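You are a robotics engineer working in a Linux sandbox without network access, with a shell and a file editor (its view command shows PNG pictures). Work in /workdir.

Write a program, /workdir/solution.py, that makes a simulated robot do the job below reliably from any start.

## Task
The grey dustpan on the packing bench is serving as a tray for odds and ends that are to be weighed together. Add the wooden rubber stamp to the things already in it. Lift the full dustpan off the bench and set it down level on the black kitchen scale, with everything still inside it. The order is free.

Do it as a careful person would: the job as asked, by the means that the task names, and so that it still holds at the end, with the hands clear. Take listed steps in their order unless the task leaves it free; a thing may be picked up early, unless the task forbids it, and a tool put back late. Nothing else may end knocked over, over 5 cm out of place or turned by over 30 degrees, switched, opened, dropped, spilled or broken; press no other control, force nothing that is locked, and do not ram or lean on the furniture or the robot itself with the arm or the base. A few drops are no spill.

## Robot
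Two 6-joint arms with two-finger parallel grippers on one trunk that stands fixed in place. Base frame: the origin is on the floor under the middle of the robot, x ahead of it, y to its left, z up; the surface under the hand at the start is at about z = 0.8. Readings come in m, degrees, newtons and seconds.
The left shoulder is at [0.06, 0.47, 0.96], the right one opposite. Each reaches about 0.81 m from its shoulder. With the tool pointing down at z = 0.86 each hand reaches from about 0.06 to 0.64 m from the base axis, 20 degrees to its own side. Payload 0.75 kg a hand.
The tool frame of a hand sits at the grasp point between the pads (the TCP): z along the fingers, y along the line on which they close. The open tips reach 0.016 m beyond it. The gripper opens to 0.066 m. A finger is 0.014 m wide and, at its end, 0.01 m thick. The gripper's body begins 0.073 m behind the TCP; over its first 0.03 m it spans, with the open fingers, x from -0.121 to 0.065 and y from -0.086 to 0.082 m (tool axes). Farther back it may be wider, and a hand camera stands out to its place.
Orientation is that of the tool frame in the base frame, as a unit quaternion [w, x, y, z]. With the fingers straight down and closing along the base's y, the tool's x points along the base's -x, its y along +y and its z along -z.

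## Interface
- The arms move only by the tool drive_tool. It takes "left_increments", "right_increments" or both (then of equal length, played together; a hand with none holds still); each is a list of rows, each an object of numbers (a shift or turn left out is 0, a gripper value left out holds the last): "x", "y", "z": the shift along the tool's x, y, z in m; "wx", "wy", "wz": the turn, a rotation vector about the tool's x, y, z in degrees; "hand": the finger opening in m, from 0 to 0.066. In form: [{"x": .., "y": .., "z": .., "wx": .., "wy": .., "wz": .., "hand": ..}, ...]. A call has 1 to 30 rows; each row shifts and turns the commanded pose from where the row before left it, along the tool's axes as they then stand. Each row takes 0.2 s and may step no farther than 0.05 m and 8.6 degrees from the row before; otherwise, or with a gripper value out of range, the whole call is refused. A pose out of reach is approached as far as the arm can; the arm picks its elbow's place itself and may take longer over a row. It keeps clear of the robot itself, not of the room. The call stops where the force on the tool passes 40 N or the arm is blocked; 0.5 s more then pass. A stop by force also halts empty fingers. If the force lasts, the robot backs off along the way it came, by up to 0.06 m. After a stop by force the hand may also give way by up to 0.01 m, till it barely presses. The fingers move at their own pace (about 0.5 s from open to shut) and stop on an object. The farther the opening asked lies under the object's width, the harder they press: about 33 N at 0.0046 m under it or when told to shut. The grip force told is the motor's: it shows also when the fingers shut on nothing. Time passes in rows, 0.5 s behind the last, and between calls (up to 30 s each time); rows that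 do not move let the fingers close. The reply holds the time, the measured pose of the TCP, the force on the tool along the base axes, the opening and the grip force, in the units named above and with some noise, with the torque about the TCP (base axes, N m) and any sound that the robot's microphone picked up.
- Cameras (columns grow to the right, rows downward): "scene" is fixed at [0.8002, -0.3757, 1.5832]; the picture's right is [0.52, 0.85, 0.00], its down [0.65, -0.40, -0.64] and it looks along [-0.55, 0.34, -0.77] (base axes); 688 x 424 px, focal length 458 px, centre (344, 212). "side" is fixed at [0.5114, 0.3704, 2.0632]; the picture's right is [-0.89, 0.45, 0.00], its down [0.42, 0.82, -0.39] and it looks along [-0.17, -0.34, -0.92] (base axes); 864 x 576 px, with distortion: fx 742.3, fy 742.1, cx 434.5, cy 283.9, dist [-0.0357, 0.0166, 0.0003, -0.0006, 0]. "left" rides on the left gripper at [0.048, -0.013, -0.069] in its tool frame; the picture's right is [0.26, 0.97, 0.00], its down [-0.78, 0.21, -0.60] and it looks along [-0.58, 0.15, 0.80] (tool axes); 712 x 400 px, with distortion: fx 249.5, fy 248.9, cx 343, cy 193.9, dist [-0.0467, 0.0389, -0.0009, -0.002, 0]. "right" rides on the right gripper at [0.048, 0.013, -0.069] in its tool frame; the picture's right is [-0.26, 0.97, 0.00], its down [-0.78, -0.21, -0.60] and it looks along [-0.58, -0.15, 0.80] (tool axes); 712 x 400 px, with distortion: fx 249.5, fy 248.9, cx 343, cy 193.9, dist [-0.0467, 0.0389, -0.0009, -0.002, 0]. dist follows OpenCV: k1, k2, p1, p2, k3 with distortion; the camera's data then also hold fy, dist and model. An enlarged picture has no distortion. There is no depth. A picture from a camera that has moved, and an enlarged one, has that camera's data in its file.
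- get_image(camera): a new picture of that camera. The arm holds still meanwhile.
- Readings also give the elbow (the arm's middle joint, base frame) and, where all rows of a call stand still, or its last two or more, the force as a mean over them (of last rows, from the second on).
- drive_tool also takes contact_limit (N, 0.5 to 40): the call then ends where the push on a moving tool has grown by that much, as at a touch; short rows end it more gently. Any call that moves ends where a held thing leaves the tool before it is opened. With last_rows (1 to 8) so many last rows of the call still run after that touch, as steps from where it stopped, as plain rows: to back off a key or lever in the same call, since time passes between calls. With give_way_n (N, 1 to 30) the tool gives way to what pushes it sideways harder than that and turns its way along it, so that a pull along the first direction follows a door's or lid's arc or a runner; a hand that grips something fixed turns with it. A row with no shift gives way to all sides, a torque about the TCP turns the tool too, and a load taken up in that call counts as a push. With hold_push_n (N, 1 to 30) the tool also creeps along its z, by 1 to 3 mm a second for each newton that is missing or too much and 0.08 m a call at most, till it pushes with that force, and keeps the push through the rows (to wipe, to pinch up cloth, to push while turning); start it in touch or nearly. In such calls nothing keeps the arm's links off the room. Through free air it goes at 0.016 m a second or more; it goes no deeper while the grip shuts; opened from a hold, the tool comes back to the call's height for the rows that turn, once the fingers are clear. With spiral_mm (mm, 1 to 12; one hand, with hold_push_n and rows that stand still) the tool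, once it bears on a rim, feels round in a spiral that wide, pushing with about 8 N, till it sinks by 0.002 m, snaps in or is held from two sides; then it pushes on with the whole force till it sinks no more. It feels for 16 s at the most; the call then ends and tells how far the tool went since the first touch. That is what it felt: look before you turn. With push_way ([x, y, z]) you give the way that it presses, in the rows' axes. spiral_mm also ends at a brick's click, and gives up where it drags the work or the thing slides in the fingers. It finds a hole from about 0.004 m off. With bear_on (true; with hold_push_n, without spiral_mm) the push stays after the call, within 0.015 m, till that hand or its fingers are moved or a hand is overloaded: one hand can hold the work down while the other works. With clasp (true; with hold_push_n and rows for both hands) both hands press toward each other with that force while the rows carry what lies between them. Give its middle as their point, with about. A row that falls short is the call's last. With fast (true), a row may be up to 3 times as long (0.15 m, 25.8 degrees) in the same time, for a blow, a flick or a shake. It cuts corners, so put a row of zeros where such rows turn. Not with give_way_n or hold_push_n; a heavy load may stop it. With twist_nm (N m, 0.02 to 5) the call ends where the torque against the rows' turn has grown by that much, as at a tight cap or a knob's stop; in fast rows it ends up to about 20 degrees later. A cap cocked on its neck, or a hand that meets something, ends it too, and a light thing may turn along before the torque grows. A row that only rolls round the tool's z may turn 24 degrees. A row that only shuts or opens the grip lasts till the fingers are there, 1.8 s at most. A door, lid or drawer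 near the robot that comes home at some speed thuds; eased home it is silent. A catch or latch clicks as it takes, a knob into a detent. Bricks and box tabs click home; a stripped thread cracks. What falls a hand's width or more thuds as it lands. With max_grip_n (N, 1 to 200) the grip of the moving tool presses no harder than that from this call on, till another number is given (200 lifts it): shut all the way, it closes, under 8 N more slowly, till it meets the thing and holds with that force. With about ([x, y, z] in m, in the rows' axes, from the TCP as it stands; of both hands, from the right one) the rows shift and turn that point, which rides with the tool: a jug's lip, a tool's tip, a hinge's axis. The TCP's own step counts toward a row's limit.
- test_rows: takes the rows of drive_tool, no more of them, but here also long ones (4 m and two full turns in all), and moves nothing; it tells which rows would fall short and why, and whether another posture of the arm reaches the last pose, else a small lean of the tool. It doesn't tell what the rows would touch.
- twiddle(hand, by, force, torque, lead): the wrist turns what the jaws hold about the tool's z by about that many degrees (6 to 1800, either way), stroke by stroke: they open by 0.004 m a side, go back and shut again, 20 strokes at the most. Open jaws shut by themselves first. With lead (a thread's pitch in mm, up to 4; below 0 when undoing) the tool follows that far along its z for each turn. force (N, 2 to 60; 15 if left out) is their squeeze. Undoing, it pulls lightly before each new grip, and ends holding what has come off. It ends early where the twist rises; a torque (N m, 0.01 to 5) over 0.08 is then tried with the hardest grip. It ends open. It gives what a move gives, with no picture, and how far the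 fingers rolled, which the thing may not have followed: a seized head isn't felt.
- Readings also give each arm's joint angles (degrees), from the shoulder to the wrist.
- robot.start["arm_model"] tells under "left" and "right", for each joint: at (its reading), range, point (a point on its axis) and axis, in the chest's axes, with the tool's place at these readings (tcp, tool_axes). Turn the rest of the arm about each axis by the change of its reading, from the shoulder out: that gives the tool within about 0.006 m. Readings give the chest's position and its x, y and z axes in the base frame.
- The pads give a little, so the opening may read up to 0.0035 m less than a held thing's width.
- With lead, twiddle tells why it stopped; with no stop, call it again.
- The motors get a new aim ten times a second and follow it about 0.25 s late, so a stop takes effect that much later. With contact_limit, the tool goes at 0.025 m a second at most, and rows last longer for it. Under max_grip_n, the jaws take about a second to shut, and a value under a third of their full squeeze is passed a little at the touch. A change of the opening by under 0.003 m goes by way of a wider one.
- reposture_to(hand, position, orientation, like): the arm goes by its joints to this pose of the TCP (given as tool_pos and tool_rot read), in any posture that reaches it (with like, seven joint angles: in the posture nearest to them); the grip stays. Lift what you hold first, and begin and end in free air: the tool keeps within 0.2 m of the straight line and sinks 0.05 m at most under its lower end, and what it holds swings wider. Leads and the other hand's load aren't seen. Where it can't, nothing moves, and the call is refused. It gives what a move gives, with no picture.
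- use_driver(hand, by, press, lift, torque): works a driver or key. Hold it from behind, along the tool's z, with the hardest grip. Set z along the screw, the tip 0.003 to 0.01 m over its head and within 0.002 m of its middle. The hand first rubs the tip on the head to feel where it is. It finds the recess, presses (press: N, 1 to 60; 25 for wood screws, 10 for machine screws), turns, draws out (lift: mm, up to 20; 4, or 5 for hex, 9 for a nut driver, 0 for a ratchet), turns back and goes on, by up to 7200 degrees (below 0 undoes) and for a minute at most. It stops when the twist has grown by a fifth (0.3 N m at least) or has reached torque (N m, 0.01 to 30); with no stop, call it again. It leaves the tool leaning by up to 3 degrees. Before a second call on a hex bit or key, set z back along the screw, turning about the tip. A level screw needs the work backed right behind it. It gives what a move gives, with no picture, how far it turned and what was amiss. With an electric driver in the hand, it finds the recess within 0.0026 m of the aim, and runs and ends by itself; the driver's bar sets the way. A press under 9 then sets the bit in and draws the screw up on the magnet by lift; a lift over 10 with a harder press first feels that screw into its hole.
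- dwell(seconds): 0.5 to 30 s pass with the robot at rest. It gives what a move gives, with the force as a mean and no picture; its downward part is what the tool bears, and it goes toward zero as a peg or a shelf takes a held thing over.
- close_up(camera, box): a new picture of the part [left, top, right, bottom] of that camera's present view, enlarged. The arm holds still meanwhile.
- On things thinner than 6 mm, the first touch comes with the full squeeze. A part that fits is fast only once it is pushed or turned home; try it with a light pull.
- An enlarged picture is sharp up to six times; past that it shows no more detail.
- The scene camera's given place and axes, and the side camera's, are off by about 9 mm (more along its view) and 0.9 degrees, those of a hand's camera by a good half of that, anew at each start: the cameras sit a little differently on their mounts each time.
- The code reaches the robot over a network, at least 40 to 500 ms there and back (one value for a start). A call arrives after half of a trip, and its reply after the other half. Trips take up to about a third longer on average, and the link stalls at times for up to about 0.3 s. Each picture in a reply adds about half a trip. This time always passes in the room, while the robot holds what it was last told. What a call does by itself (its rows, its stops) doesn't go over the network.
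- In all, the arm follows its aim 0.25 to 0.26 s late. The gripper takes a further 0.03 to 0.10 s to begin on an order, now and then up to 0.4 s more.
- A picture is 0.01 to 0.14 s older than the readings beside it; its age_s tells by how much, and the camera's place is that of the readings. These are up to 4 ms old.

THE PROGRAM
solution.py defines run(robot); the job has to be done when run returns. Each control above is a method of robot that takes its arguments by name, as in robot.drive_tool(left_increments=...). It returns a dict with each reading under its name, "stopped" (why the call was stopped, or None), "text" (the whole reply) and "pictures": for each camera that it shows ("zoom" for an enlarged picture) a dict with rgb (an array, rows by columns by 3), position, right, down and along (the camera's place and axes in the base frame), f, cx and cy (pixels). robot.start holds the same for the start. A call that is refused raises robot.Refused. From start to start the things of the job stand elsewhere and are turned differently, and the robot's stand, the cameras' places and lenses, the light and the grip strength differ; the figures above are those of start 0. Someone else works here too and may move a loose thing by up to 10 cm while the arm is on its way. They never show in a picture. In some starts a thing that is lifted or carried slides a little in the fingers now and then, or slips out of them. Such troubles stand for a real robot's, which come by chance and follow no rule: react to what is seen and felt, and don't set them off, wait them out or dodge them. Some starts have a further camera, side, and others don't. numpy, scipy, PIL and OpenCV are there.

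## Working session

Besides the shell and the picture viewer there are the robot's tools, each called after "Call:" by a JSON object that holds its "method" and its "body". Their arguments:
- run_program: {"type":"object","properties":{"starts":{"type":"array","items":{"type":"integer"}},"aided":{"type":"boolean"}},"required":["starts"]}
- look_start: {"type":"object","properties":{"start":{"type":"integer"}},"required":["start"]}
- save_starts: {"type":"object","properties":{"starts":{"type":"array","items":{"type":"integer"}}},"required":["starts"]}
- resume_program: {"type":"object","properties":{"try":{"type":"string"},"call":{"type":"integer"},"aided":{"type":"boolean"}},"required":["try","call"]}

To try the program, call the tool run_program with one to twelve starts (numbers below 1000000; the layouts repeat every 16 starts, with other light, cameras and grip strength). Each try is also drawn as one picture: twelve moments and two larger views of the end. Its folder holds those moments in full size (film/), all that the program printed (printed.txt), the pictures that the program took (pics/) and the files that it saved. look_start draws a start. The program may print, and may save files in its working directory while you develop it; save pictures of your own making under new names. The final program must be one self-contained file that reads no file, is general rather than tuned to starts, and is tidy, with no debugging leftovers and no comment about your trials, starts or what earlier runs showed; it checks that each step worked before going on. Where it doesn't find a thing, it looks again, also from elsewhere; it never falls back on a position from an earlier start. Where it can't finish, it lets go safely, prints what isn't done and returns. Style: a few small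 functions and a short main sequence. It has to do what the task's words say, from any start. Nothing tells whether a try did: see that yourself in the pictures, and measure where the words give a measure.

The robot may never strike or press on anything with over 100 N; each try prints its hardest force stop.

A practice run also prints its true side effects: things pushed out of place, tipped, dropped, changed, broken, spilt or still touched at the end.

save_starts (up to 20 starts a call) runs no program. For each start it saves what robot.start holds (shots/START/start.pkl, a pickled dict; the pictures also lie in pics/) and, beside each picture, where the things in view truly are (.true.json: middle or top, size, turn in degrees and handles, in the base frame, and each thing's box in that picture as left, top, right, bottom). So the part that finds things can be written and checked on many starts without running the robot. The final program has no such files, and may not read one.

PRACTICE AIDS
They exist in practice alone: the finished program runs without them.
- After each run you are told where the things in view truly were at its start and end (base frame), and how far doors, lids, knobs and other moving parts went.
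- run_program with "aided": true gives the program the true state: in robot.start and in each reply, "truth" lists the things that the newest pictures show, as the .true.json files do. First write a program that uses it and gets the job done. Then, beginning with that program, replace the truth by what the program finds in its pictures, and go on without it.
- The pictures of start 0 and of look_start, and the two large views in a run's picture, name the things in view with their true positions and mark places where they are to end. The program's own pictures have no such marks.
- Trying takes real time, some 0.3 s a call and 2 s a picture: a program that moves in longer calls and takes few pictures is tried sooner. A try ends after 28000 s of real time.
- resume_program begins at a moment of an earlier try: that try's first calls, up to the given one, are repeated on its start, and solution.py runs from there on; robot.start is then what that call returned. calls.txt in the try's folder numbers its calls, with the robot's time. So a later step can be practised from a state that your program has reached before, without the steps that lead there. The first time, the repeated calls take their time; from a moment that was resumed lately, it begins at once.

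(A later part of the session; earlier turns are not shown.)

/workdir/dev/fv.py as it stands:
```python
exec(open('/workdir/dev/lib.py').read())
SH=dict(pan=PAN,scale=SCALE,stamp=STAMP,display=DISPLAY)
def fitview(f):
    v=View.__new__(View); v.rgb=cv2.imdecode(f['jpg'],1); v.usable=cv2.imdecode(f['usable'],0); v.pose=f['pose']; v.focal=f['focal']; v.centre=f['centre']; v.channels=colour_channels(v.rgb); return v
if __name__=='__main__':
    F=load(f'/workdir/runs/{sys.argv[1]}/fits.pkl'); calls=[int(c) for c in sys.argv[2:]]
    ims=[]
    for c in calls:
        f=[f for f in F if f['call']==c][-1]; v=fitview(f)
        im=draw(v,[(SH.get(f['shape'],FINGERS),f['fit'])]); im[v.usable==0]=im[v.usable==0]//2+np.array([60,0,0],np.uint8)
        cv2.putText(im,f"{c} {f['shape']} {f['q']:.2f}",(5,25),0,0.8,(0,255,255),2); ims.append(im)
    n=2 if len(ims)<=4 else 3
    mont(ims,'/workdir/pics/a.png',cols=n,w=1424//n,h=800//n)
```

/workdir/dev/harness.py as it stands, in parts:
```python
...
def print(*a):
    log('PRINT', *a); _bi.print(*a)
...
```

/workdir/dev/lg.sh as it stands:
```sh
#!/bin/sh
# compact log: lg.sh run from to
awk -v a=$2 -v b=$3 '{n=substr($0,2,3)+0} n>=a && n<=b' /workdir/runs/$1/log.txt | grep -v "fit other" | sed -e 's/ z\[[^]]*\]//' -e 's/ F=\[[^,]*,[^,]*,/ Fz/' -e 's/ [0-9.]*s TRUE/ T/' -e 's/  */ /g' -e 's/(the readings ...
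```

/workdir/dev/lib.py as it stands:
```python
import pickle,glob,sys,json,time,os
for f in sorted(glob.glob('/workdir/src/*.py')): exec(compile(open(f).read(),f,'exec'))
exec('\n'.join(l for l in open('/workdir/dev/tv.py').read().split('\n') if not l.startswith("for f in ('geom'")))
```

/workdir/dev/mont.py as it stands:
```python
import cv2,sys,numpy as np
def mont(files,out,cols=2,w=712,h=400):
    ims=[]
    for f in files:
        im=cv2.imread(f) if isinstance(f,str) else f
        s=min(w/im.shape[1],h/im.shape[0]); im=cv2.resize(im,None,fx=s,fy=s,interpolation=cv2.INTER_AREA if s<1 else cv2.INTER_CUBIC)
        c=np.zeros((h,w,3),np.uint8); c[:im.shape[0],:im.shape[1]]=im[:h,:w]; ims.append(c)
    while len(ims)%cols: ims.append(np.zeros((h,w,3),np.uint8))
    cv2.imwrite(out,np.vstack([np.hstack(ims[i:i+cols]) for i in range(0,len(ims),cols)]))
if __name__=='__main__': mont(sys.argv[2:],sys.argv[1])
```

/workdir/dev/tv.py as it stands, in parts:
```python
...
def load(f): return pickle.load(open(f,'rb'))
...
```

```bash
cd /workdir; export OMP_NUM_THREADS=1 OPENBLAS_NUM_THREADS=1; python3 dev/fv.py 010_start4 183 185 188 66;  dev/lg.sh 010_start11 25 200 150 | grep "fit\|plan\|PRINT" | grep -v "fit pan left\|fit pan right" | sed 's/ h\[.*//; s/ c\[.*//' | head -60
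```

```text
[ 30 67.6] fit pan scene q=0.72 (392 184 782 | -0.5 -0.5 1.3) d[ -6 -4 -18 0 0 0] T top[0.4, 0.187, 0.805] yaw 0.0 tilt 0
[ 31 67.6] fit stamp scene q=0.31 (355 146 912 | -2.3 -6.9 -76.3) d[-30 -11 -28 -6 -4 4] T yaw 100.0 tilt 4
[ 41 87.2] fit pan scene q=0.78 (391 184 783 | -0.4 1.8 0.8) d[ -8 -4 -17 0 2 -1] T top[0.4, 0.187, 0.805] yaw 0.0 tilt 0
[ 42 87.2] fit scale scene q=0.64 (377 -248 789 | 0.8 0.1 0.1) d[ -4 -8 -11 1 0 0] T yaw 0.0 tilt 0
[ 43 87.2] fit stamp scene q=0.74 (355 138 823 | 2.7 -1.2 -78.1) d[-30 -19 -42 1 -2 1] T yaw 102.0 tilt 0
[ 43 87.2] plan left tool (317 226 825 | -11.7 -11.8 -88.6) -> (301 101 825 | -11.8 -11.8 -89.4) place (382 61 800 | 0.0 0.0 0.1) 0.0s
[ 56 113.9] fit pan scene q=0.70 (396 186 784 | -0.2 0.7 2.5) d[ -2 -1 -16 0 1 2] T top[0.405, 0.19, 0.807] yaw 2.0 tilt 1
[ 59 117.8] fit pan scene q=0.70 (393 188 801 | -0.2 1.2 2.5) d[ -9 -2 -19 0 1 0] T top[0.402, 0.191, 0.824] yaw 2.0 tilt 1
[ 61 120.7] fit pan scene q=0.71 (392 186 838 | -0.3 1.0 2.3) d[ -7 -5 -17 0 1 0] T top[0.401, 0.19, 0.861] yaw 2.0 tilt 1
[ 62 120.7] fit scale scene q=0.65 (376 -249 787 | 0.6 0.0 0.3) d[ -6 -10 -13 1 0 0] T yaw 0.0 tilt 0
[ 65 127.9] fit pan scene q=0.71 (375 58 839 | 0.6 0.4 -0.3) d[ -5 -3 -16 1 0 -1] T top[0.381, 0.063, 0.86] yaw -1.0 tilt 1
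[ 66 127.9] fit scale scene q=0.62 (380 -243 794 | 0.7 0.1 -0.0) d[-1 -4 -6 1 0 0] T yaw 0.0 tilt 0
[ 69 133.3] fit pan scene q=0.68 (376 57 797 | -0.3 0.9 0.0) d[ -7 -5 -18 0 1 0] T top[0.382, 0.061, 0.819] yaw 0.0 tilt 1
[ 76 148.4] fit pan scene q=0.81 (377 57 783 | 0.3 1.3 0.5) d[ -6 -5 -17 0 1 0] T top[0.384, 0.061, 0.805] yaw 0.0 tilt 0
[ 77 148.4] fit scale scene q=0.64 (376 -250 786 | 0.7 -0.0 0.3) d[ -7 -12 -14 1 0 0] T yaw 0.0 tilt 0
[ 78 148.4] fit stamp scene q=0.73 (339 7 824 | 3.2 -0.8 -79.5) d[-20 -17 -41 2 -2 -1] T yaw 101.0 tilt 1
[ 78 148.4] plan right tool (304 23 825 | 11.8 -11.7 89.9) -> (289 -237 849 | 11.8 -11.8 89.7) place (369 -196 824 | 0.0 0.0 0.3) 0.0s
[ 94 179.8] fit pan scene q=0.73 (375 57 784 | 0.5 0.4 -0.6) d[-10 -6 -16 0 0 -1] T top[0.381, 0.061, 0.806] yaw -1.0 tilt 1
[ 98 185.0] fit pan scene q=0.72 (374 55 802 | 0.5 0.9 -0.8) d[ -7 -7 -18 0 1 0] T top[0.38, 0.059, 0.824] yaw -1.0 tilt 1
[100 188.0] fit pan scene q=0.76 (375 55 842 | 0.3 -0.0 -1.1) d[ -6 -6 -13 0 0 0] T top[0.381, 0.059, 0.861] yaw -2.0 tilt 1
[101 188.0] fit scale scene q=0.61 (388 -230 807 | 0.2 0.1 0.7) d[ 6 10 7 0 0 0] T yaw 0.0 tilt 0
[104 195.1] fit pan scene q=0.75 (373 -78 839 | 0.6 0.4 -0.0) d[ -4 -9 -16 1 0 0] T top[0.378, -0.074, 0.86] yaw 0.0 tilt 1
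[106 200.1] fit pan scene q=0.73 (369 -201 840 | -0.1 0.3 0.9) d[ -3 -9 -15 0 0 0] T top[0.372, -0.198, 0.861] yaw 1.0 tilt 1
[109 203.7] fit pan scene q=0.71 (365 -205 823 | 0.5 0.6 0.7) d[ -8 -13 -16 0 1 0] T top[0.368, -0.201, 0.844] yaw 1.0 tilt 1
[116 218.4] fit pan scene q=0.76 (371 -205 807 | 0.6 0.2 2.5) d[ -2 -14 -17 1 0 2] T top[0.373, -0.202, 0.829] yaw 2.0 tilt 0
[117 218.4] fit scale scene q=0.43 (390 -229 806 | -0.1 0.2 0.4) d[5 5 6 0 0 0] T yaw 0.0 tilt 0
[118 218.4] fit scale scene q=0.50 (391 -227 810 | -0.1 0.3 0.5) T yaw 0.0 tilt 0
[118 218.4] fit scale scene q=0.51 (392 -224 812 | -0.2 0.4 0.7) d[1 3 2 0 0 0] T yaw 0.0 tilt 0
[119 218.4] fit scale side q=0.63 (369 -261 799 | 0.1 -0.0 0.3) T yaw 0.0 tilt 0
[119 218.4] fit scale side q=0.63 (369 -261 799 | 0.1 -0.1 0.3) d[0 0 0 0 0 0] T yaw 0.0 tilt 0
[120 218.4] fit scale scene q=0.35 (382 -252 802 | -0.0 0.1 4.9) d[13 9 2 0 0 5] T yaw 0.0 tilt 0
[121 218.4] fit stamp scene q=0.65 (341 -255 859 | 3.6 0.3 -77.9) d[ -7 -25 -30 3 -2 1] T yaw 103.0 tilt 0
[121 218.4] plan right tool (300 -237 849 | 12.1 -11.6 91.9) -> (276 -259 849 | 11.8 -11.8 89.8) place (357 -218 824 | 0.0 0.0 0.3) 0.0s
[134 257.4] fit pan scene q=0.73 (369 -203 812 | 1.0 0.6 1.3) d[ -9 -9 -12 1 1 -1] T top[0.371, -0.202, 0.83] yaw 1.0 tilt 1
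[137 261.2] fit pan scene q=0.71 (367 -207 827 | 1.1 1.0 0.8) d[ -8 -13 -17 1 1 0] T top[0.37, -0.205, 0.848] yaw 1.0 tilt 0
[139 263.9] fit pan scene q=0.70 (367 -208 842 | 1.1 0.4 0.9) d[ -5 -10 -13 1 0 0] T top[0.37, -0.205, 0.863] yaw 1.0 tilt 1
[142 267.7] fit pan scene q=0.71 (353 -227 846 | 1.3 0.3 0.2) d[-4 -9 -9 1 0 0] T top[0.355, -0.224, 0.867] yaw 0.0 tilt 1
[145 271.1] fit pan scene q=0.72 (353 -227 829 | 1.3 0.4 0.1) d[ -3 -8 -10 1 0 0] T top[0.354, -0.225, 0.848] yaw 0.0 tilt 1
[152 285.9] fit pan scene q=0.80 (352 -229 806 | 0.6 0.4 0.7) d[ -4 -11 -18 1 0 0] T top[0.355, -0.224, 0.829] yaw 0.0 tilt 0
[153 285.9] fit scale scene q=0.46 (388 -252 801 | -0.0 -0.0 1.5) d[19 9 1 0 0 1] T yaw 0.0 tilt 0
[154 285.9] fit scale scene q=0.49 (388 -237 800 | 0.3 0.1 0.6) T yaw 0.0 tilt 0
[154 285.9] fit scale scene q=0.52 (388 -233 801 | -0.2 0.2 -179.5) d[ 0 4 1 0 -1 180] T yaw 0.0 tilt 0
[155 285.9] fit scale side q=0.71 (369 -260 803 | -0.1 -0.1 0.4) T yaw 0.0 tilt 0
[155 285.9] fit scale side q=0.71 (369 -260 803 | -0.1 -0.1 0.4) d[0 0 0 0 0 0] T yaw 0.0 tilt 0
[158 303.6] fit scale right q=0.57 (352 -252 785 | 6.1 2.8 -0.8) T yaw 0.0 tilt 0
[158 303.6] fit scale right q=0.58 (352 -252 787 | 7.3 3.3 -1.2) d[1 0 2 1 0 0] T yaw 0.0 tilt 0
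[159 303.6] fit scale scene q=0.66 (386 -239 797 | 0.3 -0.2 1.0) d[38 14 -3 0 0 2] T yaw 0.0 tilt 0
[160 303.6] fit stamp scene q=0.64 (324 -276 861 | 3.3 0.4 -79.1) d[ -9 -21 -28 3 -2 1] T yaw 102.0 tilt 0
[160 303.6] plan right tool (280 -257 849 | 11.9 -11.7 90.1) -> (295 -235 849 | 11.9 -11.7 90.4) place (375 -194 824 | 0.0 0.0 1.0) 0.0s
[175 332.6] fit pan scene q=0.76 (347 -227 809 | 0.7 0.6 -0.1) d[-13 -11 -15 1 1 -1] T top[0.35, -0.224, 0.83] yaw 0.0 tilt 1
[178 336.4] fit pan scene q=0.73 (347 -227 829 | 1.3 1.0 -0.6) d[ -7 -11 -15 1 1 -1] T top[0.349, -0.226, 0.848] yaw -1.0 tilt 1
[180 339.0] fit pan scene q=0.72 (350 -230 839 | 0.8 0.5 -1.5) d[ -5 -14 -16 1 0 -1] T top[0.352, -0.228, 0.86] yaw -2.0 tilt 1
[183 342.4] fit pan scene q=0.70 (368 -204 841 | 0.5 0.5 1.3) d[ -7 -11 -14 0 1 0] T top[0.37, -0.202, 0.861] yaw 1.0 tilt 1
[186 345.8] fit pan scene q=0.71 (367 -204 824 | 0.6 0.4 1.2) d[ -7 -11 -15 1 0 0] T top[0.37, -0.201, 0.845] yaw 1.0 tilt 1
[193 360.4] fit pan scene q=0.77 (368 -204 808 | 0.7 0.4 1.4) d[ -7 -10 -16 1 0 0] T top[0.37, -0.201, 0.829] yaw 1.0 tilt 0
[194 360.4] fit scale scene q=0.55 (393 -230 806 | -0.3 0.6 -1.3) d[ 5 7 6 0 1 -2] T yaw 0.0 tilt 0
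[195 360.4] fit stamp scene q=0.65 (341 -252 861 | 3.3 0.3 -78.0) d[-12 -22 -28 3 -2 1] T yaw 103.0 tilt 0
[195 360.4] PRINT Done: the dustpan is on the scale, with the stamp in it.
```

View /workdir/pics/a.png

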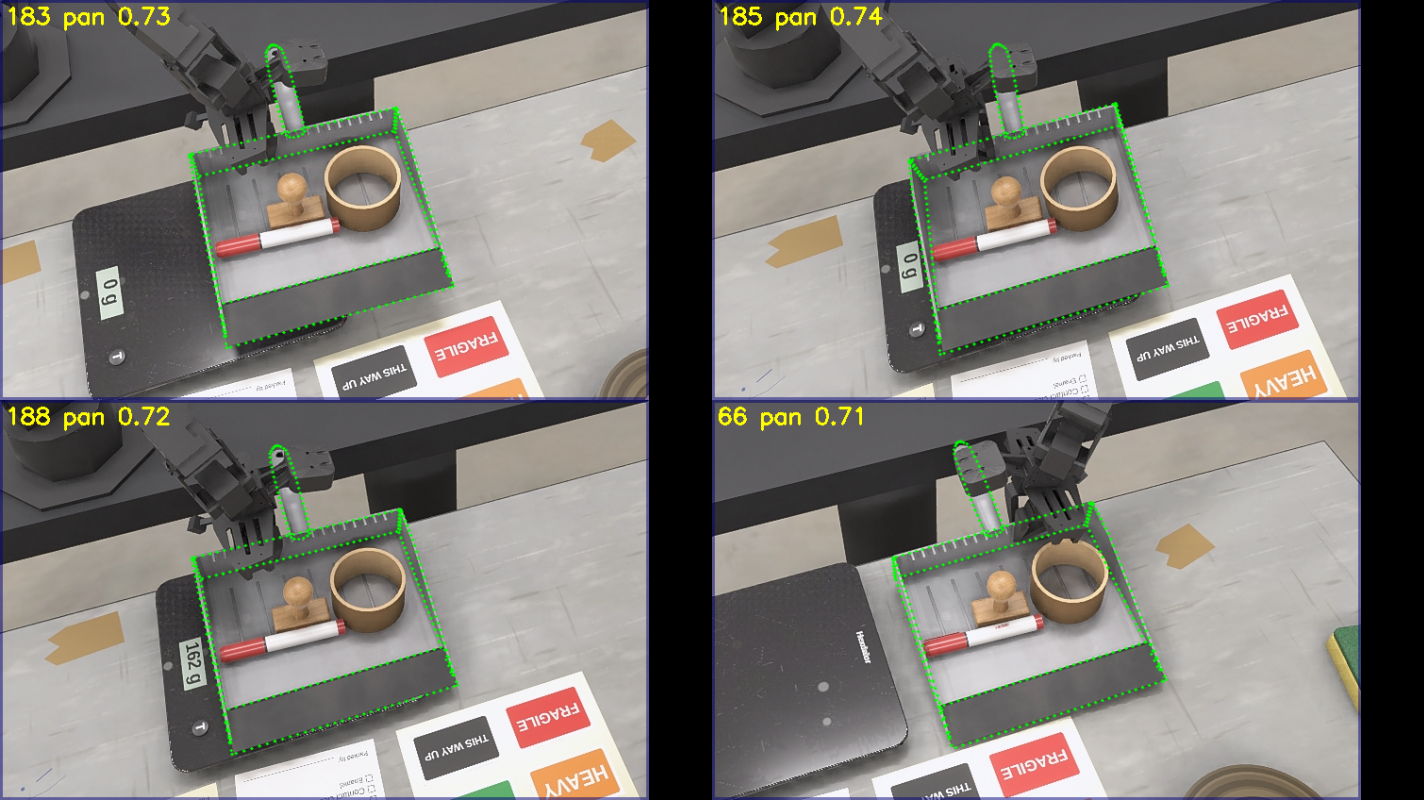

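```bash
cd /workdir; export OMP_NUM_THREADS=1 OPENBLAS_NUM_THREADS=1; python3 dev/fv.py 010_start11 42 101 117 159
```

```text
(no output)
```

View /workdir/pics/a.png

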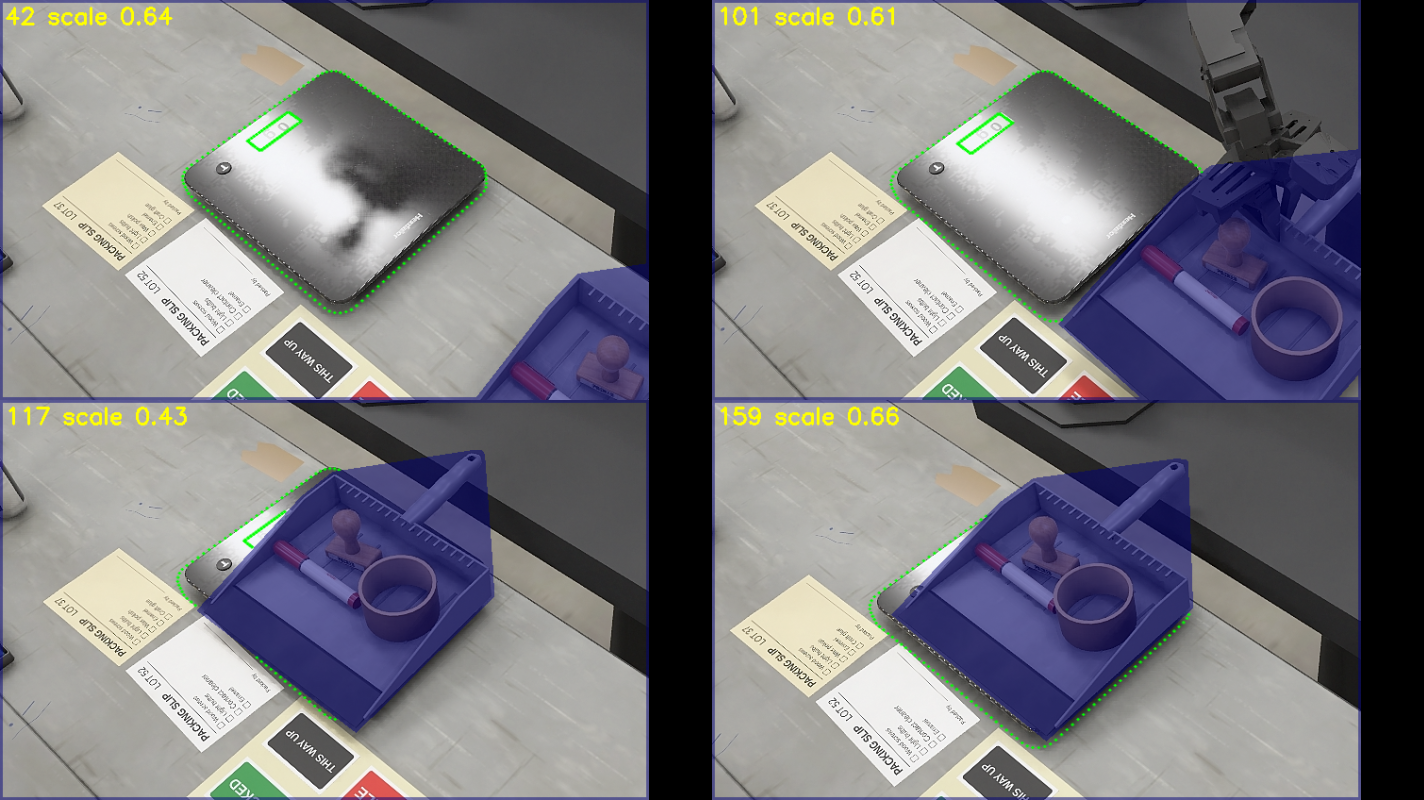

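Call:
{"method": "save_starts", "body": {"starts": [20,21,22,23,24,25,26,27,28,29,30,31,32,33,34,35,36,37,38,39]}}

```text
shots/20: start.pkl, pics/000_scene.true.json, pics/000_right.true.json, pics/000_left.true.json, pics/000_side.true.json
shots/21: start.pkl, pics/000_scene.true.json, pics/000_right.true.json, pics/000_left.true.json, pics/000_side.true.json
shots/22: start.pkl, pics/000_scene.true.json, pics/000_right.true.json, pics/000_left.true.json, pics/000_side.true.json
shots/23: start.pkl, pics/000_scene.true.json, pics/000_right.true.json, pics/000_left.true.json, pics/000_side.true.json
shots/24: start.pkl, pics/000_scene.true.json, pics/000_right.true.json, pics/000_left.true.json, pics/000_side.true.json
shots/25: start.pkl, pics/000_scene.true.json, pics/000_right.true.json, pics/000_left.true.json, pics/000_side.true.json
shots/26: start.pkl, pics/000_scene.true.json, pics/000_right.true.json, pics/000_left.true.json, pics/000_side.true.json
shots/27: start.pkl, pics/000_scene.true.json, pics/000_right.true.json, pics/000_left.true.json, pics/000_side.true.json
shots/28: start.pkl, pics/000_scene.true.json, pics/000_right.true.json, pics/000_left.true.json, pics/000_side.true.json
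shots/29: start.pkl, pics/000_scene.true.json, pics/000_right.true.json, pics/000_left.true.json, pics/000_side.true.json
shots/30: start.pkl, pics/000_scene.true.json, pics/000_right.true.json, pics/000_left.true.json, pics/000_side.true.json
shots/31: start.pkl, pics/000_scene.true.json, pics/000_right.true.json, pics/000_left.true.json, pics/000_side.true.json
shots/32: start.pkl, pics/000_scene.true.json, pics/000_right.true.json, pics/000_left.true.json, pics/000_side.true.json
shots/33: start.pkl, pics/000_scene.true.json, pics/000_right.true.json, pics/000_left.true.json, pics/000_side.true.json
shots/34: start.pkl, pics/000_scene.true.json, pics/000_right.true.json, pics/000_left.true.json, pics/000_side.true.json
shots/35: start.pkl, pics/000_scene.true.json, pics/000_right.true.json, pics/000_left.true.json, pics/000_side.true.json
shots/36: start.pkl, pics/000_scene.true.json, pics/000_right.true.json, pics/000_left.true.json, pics/000_side.true.json
shots/37: start.pkl, pics/000_scene.true.json, pics/000_right.true.json, pics/000_left.true.json, pics/000_side.true.json
shots/38: start.pkl, pics/000_scene.true.json, pics/000_right.true.json, pics/000_left.true.json, pics/000_side.true.json
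shots/39: start.pkl, pics/000_scene.true.json, pics/000_right.true.json, pics/000_left.true.json, pics/000_side.true.json
```

Call:
{"method": "save_starts", "body": {"starts": [40,41,42,43,44,45,46,47,48,49,50,51,52,53,54,55,56,57,58,59]}}

```text
shots/40: start.pkl, pics/000_scene.true.json, pics/000_right.true.json, pics/000_left.true.json, pics/000_side.true.json
shots/41: start.pkl, pics/000_scene.true.json, pics/000_right.true.json, pics/000_left.true.json, pics/000_side.true.json
shots/42: start.pkl, pics/000_scene.true.json, pics/000_right.true.json, pics/000_left.true.json, pics/000_side.true.json
shots/43: start.pkl, pics/000_scene.true.json, pics/000_right.true.json, pics/000_left.true.json, pics/000_side.true.json
shots/44: start.pkl, pics/000_scene.true.json, pics/000_right.true.json, pics/000_left.true.json, pics/000_side.true.json
shots/45: start.pkl, pics/000_scene.true.json, pics/000_right.true.json, pics/000_left.true.json, pics/000_side.true.json
shots/46: start.pkl, pics/000_scene.true.json, pics/000_right.true.json, pics/000_left.true.json, pics/000_side.true.json
shots/47: start.pkl, pics/000_scene.true.json, pics/000_right.true.json, pics/000_left.true.json, pics/000_side.true.json
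shots/48: start.pkl, pics/000_scene.true.json, pics/000_right.true.json, pics/000_left.true.json, pics/000_side.true.json
shots/49: start.pkl, pics/000_scene.true.json, pics/000_right.true.json, pics/000_left.true.json, pics/000_side.true.json
shots/50: start.pkl, pics/000_scene.true.json, pics/000_right.true.json, pics/000_left.true.json, pics/000_side.true.json
shots/51: start.pkl, pics/000_scene.true.json, pics/000_right.true.json, pics/000_left.true.json, pics/000_side.true.json
shots/52: start.pkl, pics/000_scene.true.json, pics/000_right.true.json, pics/000_left.true.json, pics/000_side.true.json
shots/53: start.pkl, pics/000_scene.true.json, pics/000_right.true.json, pics/000_left.true.json, pics/000_side.true.json
shots/54: start.pkl, pics/000_scene.true.json, pics/000_right.true.json, pics/000_left.true.json, pics/000_side.true.json
shots/55: start.pkl, pics/000_scene.true.json, pics/000_right.true.json, pics/000_left.true.json, pics/000_side.true.json
shots/56: start.pkl, pics/000_scene.true.json, pics/000_right.true.json, pics/000_left.true.json, pics/000_side.true.json
shots/57: start.pkl, pics/000_scene.true.json, pics/000_right.true.json, pics/000_left.true.json, pics/000_side.true.json
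shots/58: start.pkl, pics/000_scene.true.json, pics/000_right.true.json, pics/000_left.true.json, pics/000_side.true.json
shots/59: start.pkl, pics/000_scene.true.json, pics/000_right.true.json, pics/000_left.true.json, pics/000_side.true.json
```

```bash
cd /workdir; cat dev/tv.py; python3 - <<'E'
import json,glob,cv2,numpy as np
ims=[]
for n in range(60):
    f=glob.glob(f'/workdir/shots/{n}/pics/*scene.true.json')[0]; t=json.load(open(f)); t=t if isinstance(t,list) else t.get('things',t)
    d={x['name']:x for x in t}
    if n==0: print(d['kitchen scale'],[x for x in t if 'tare' in x['name']])
    b=d['kitchen scale']['box']; im=cv2.imread(f.replace('.true.json','.png')); cx,cy=int((b[0]+b[2])/2),int((b[1]+b[3])/2)
    im=cv2.copyMakeBorder(im,100,100,100,100,0)[cy+100-75:cy+100+75,cx+100-80:cx+100+80].copy(); cv2.putText(im,str(n),(2,14),0,0.5,(0,0,255),1); ims.append(im)
cv2.imwrite('/workdir/pics/a.png',np.vstack([np.hstack(ims[i*10:i*10+10]) for i in range(6)]))
E
```

```text
import pickle,glob,sys,json,time
for f in ('geom','vision','models'): exec(open(f'/workdir/dev/{f}.py').read())
sys.path.insert(0,'/workdir/dev')
from mont import mont
np.set_printoptions(precision=4,suppress=True,linewidth=200)
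def load(f): return pickle.load(open(f,'rb'))
def tool(r,h):
    q=r[h+'_tool_rot']; T=shift(*r[h+'_tool_pos']); T[:3,:3]=Rotation.from_quat([*q[1:],q[0]]).as_matrix(); return T
def draw(view,items,scale=1):
    im=(255*(view.rgb[:,:,::-1]/255.)**0.8).astype(np.uint8); im=cv2.resize(im,None,fx=scale,fy=scale,interpolation=cv2.INTER_CUBIC)
    for (shape,pose),col in zip(items,[(0,255,0),(0,0,255),(255,0,0),(255,0,255),(0,255,255)]):
        if pose is None: continue
        for p in view.outline(shape,pose)[1]: cv2.circle(im,tuple(np.round(((p+.5)*scale-.5)*8).astype(int)),8,col,-1,cv2.LINE_AA,3)
    return im
def true_poses(things):
    out={}
    for t in things:
        if t['name']=='dustpan' and 'top' in t: out['pan']=shift(*t['top'][:2],t['top'][2]-0.005)@turn(z=t['yaw'])
        if t['name']=='kitchen scale': out['scale']=shift(*t['centre'][:2],0.8)@turn(z=t['yaw'])
        if t['name']=='rubber stamp': out['stamp']=shift(*t['handles'][0])@turn(z=t['yaw'])
    return out
def shot_truth(s):
    return true_poses([t for f in glob.glob(f'/workdir/shots/{s}/pics/*.true.json') for t in json.load(open(f))['things']])
def mount(h):
    st=load('/workdir/shots/0/start.pkl'); return inv(tool(st,h))@View(st['pictures'][h]).pose
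MOUNT={h:mount(h) for h in('left','right')}
def handview(f):
    r=load(f); h=list(r['pictures'])[0]; v=View(r['pictures'][h]); return v,v.pose@inv(MOUNT[h]),h
{'name': 'kitchen scale', 'centre': [0.375, -0.3, 0.812], 'size': [0.24, 0.28, 0.024], 'yaw': 0.0, 'tilt': 0, 'foot_top_z': [0.8, 0.824], 'box': [170, 238, 355, 403]} [{'name': 'kitchen scale tare button', 'centre': [0.453, -0.406, 0.825], 'handles': [[0.453, -0.406, 0.827]], 'moves': 'slides', 'axis': [0.0, 0.0, -1.0], 'now': -0.0, 'shut_open': [0.0, 0.002], 'box': [217, 368, 228, 379]}]
```

View /workdir/pics/a.png

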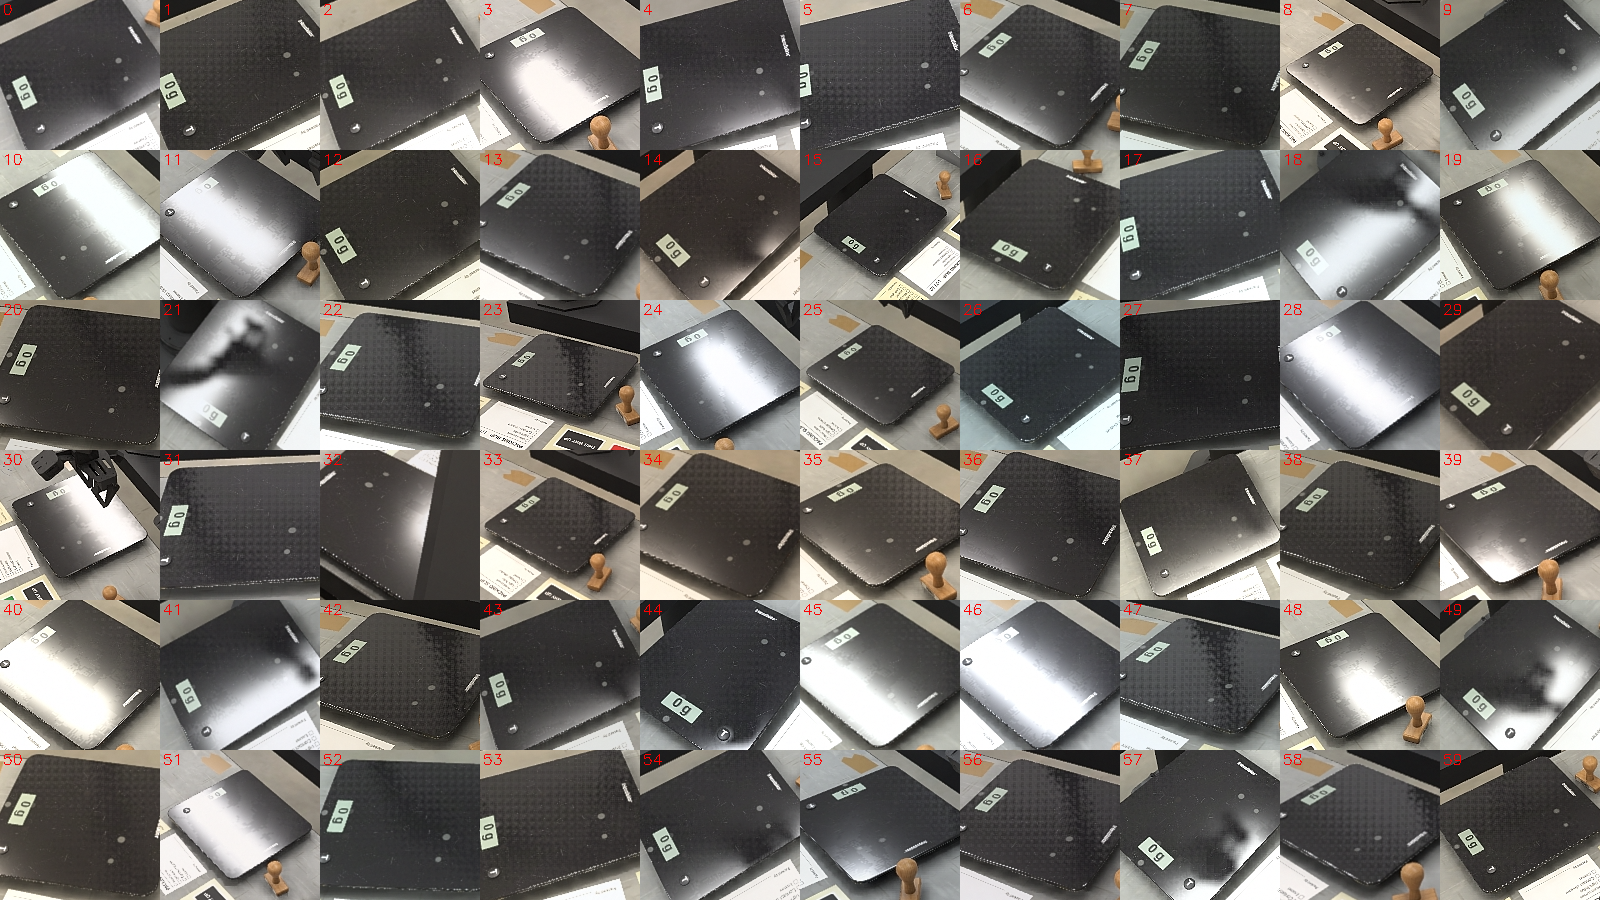

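```bash
cd /workdir; python3 - <<'E'
import json,glob,cv2,numpy as np
ims=[]
for n in list(range(20,60))+[15,16]:
    f=glob.glob(f'/workdir/shots/{n}/pics/*scene.png')[0]; im=cv2.resize(cv2.imread(f),(258,159),interpolation=cv2.INTER_AREA); cv2.putText(im,str(n),(2,16),0,0.6,(0,0,255),2); ims.append(im)
cv2.imwrite('/workdir/pics/a.png',np.vstack([np.hstack(ims[i*6:i*6+6]) for i in range(7)]))
P=np.array([json.load(open(glob.glob(f'/workdir/shots/{n}/pics/*scene.json')[0]))['position'] for n in range(60)]); print(P.min(0),P.max(0),P[32],P[21])
print([n for n in range(60) if not glob.glob(f'/workdir/shots/{n}/pics/*side.png')])
E
```

```text
[-0.2201 -1.0077  1.3711] [1.2535 0.605  1.9626] [-0.2201 -0.5256  1.4016] [ 0.5953 -0.4778  1.6296]
[]
```

View /workdir/pics/a.png

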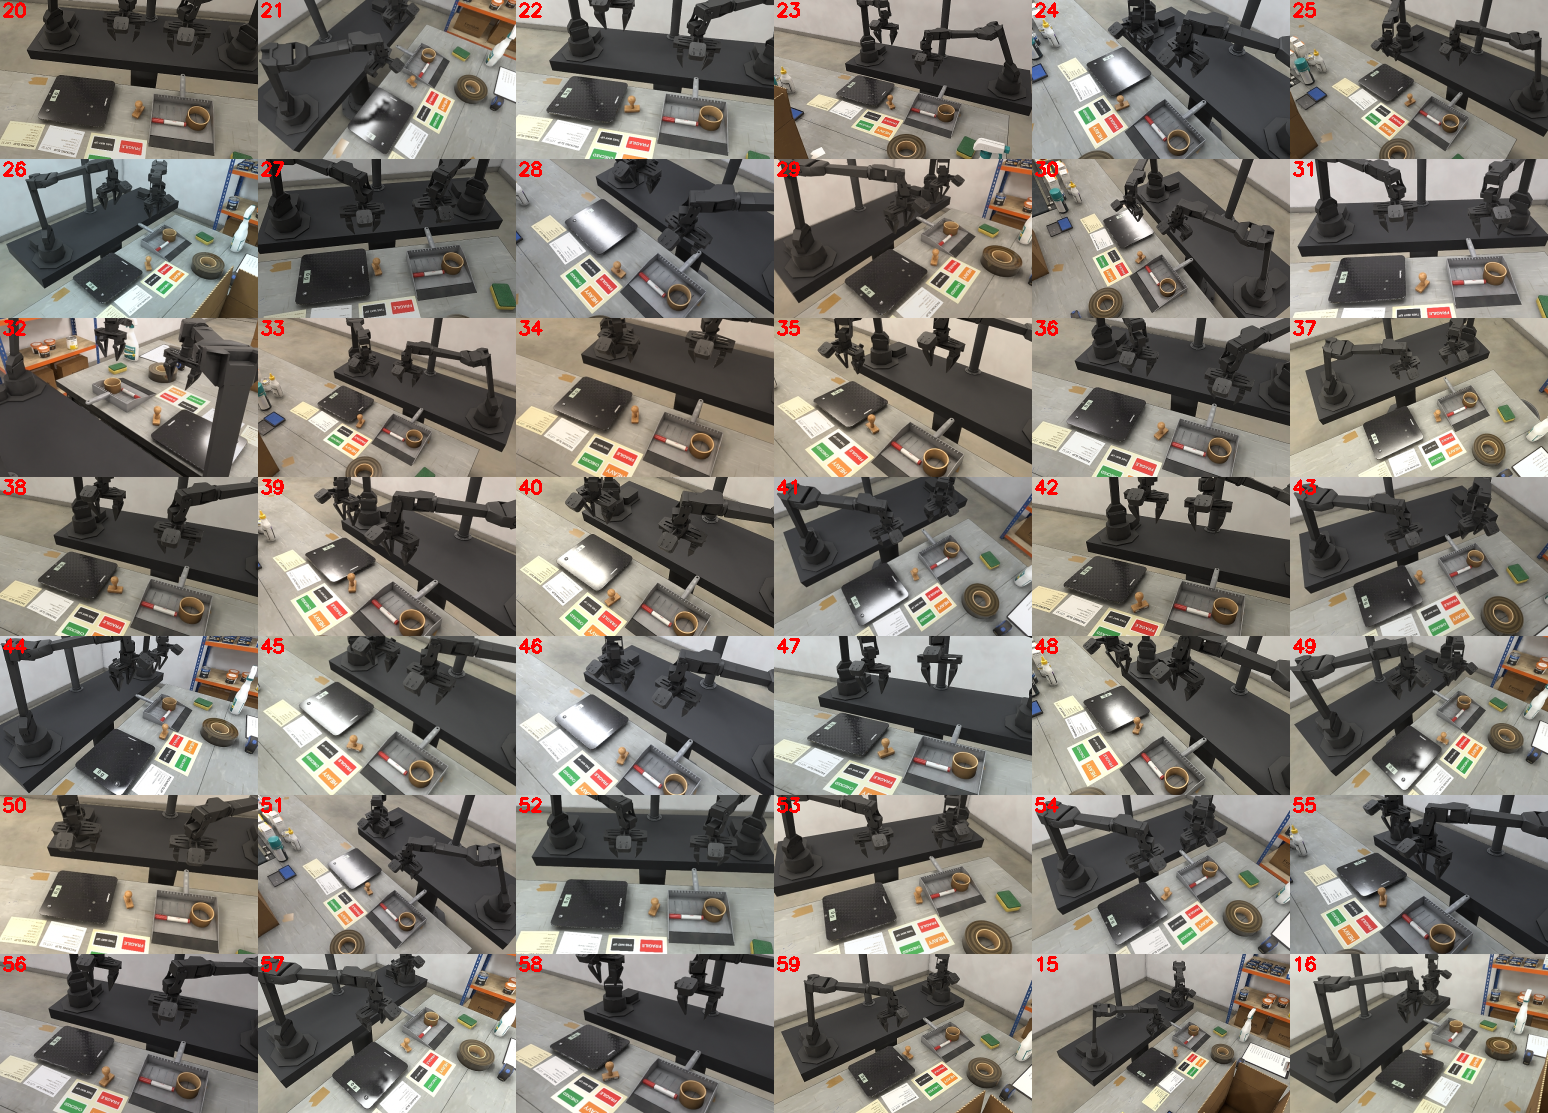

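```bash
cd /workdir; export OMP_NUM_THREADS=1 OPENBLAS_NUM_THREADS=1; sed -i "s/if 'tare' in t\['name'\]\]/if 'tare' in t['name'] and 'box' in t]/; s/for s in range(60)\]) if r/for s in SET]) if r/; s/\[g\]\*6/[g]*4/" dev/t11.py; sed -i "s/^exec(os.environ/SET=[3,8,9,10,11,18,19,21,24,28,30,37,39,40,41,45,46,48,49,51,57,0,5,15,20,23,27,42,44,58]\nexec(os.environ/" dev/t11.py; time python3 dev/t11.py scene 2>&1 | sed 's/np.float64//g'
```

```text
scene old 29 med [ 0.4 -0.8] p50/90 [2.9 4.8] worst [(39, 9), (15, 5), (42, 5), (58, 5)] qmin [(11, (0.55)), (21, (0.55)), (28, (0.57))] flip [(11, (0.02)), (46, (0.04)), (51, (0.05))]
scene oldz 29 med [ 0.8 -0.7] p50/90 [3.2 4.8] worst [(39, 7), (11, 6), (8, 5), (15, 5)] qmin [(11, (0.55)), (21, (0.56)), (30, (0.59))] flip [(11, (0.03)), (46, (0.04)), (51, (0.04))]
scene btn 29 med [ 0.3 -0.9] p50/90 [2.4 4.3] worst [(39, 7), (11, 6), (15, 5), (57, 4)] qmin [(21, (0.57)), (11, (0.58)), (30, (0.6))] flip [(11, (0.1)), (21, (0.11)), (28, (0.12))]
scene top 29 med [ 0.1 -0.5] p50/90 [1.9 3.8] worst [(39, 8), (11, 6), (8, 5), (46, 4)] qmin [(30, (0.65)), (21, (0.67)), (11, (0.67))] flip [(21, (0.07)), (11, (0.07)), (46, (0.07))]
scene any 29 med [-0.5 -1.3] p50/90 [2.8 5.4] worst [(39, 7), (51, 6), (45, 5), (40, 5)] qmin [(46, (0.66)), (11, (0.66)), (28, (0.68))] flip [(11, (0.12)), (46, (0.12)), (21, (0.12))]
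scene top0 29 med [-0.1 -0.3] p50/90 [1.8 4.1] worst [(39, 8), (11, 6), (8, 5), (46, 4)] qmin [(11, (0.71)), (30, (0.71)), (28, (0.72))] flip [(11, (0.06)), (21, (0.07)), (46, (0.08))]
real	3m25.994s
user	5m35.793s
sys	0m49.722s
```

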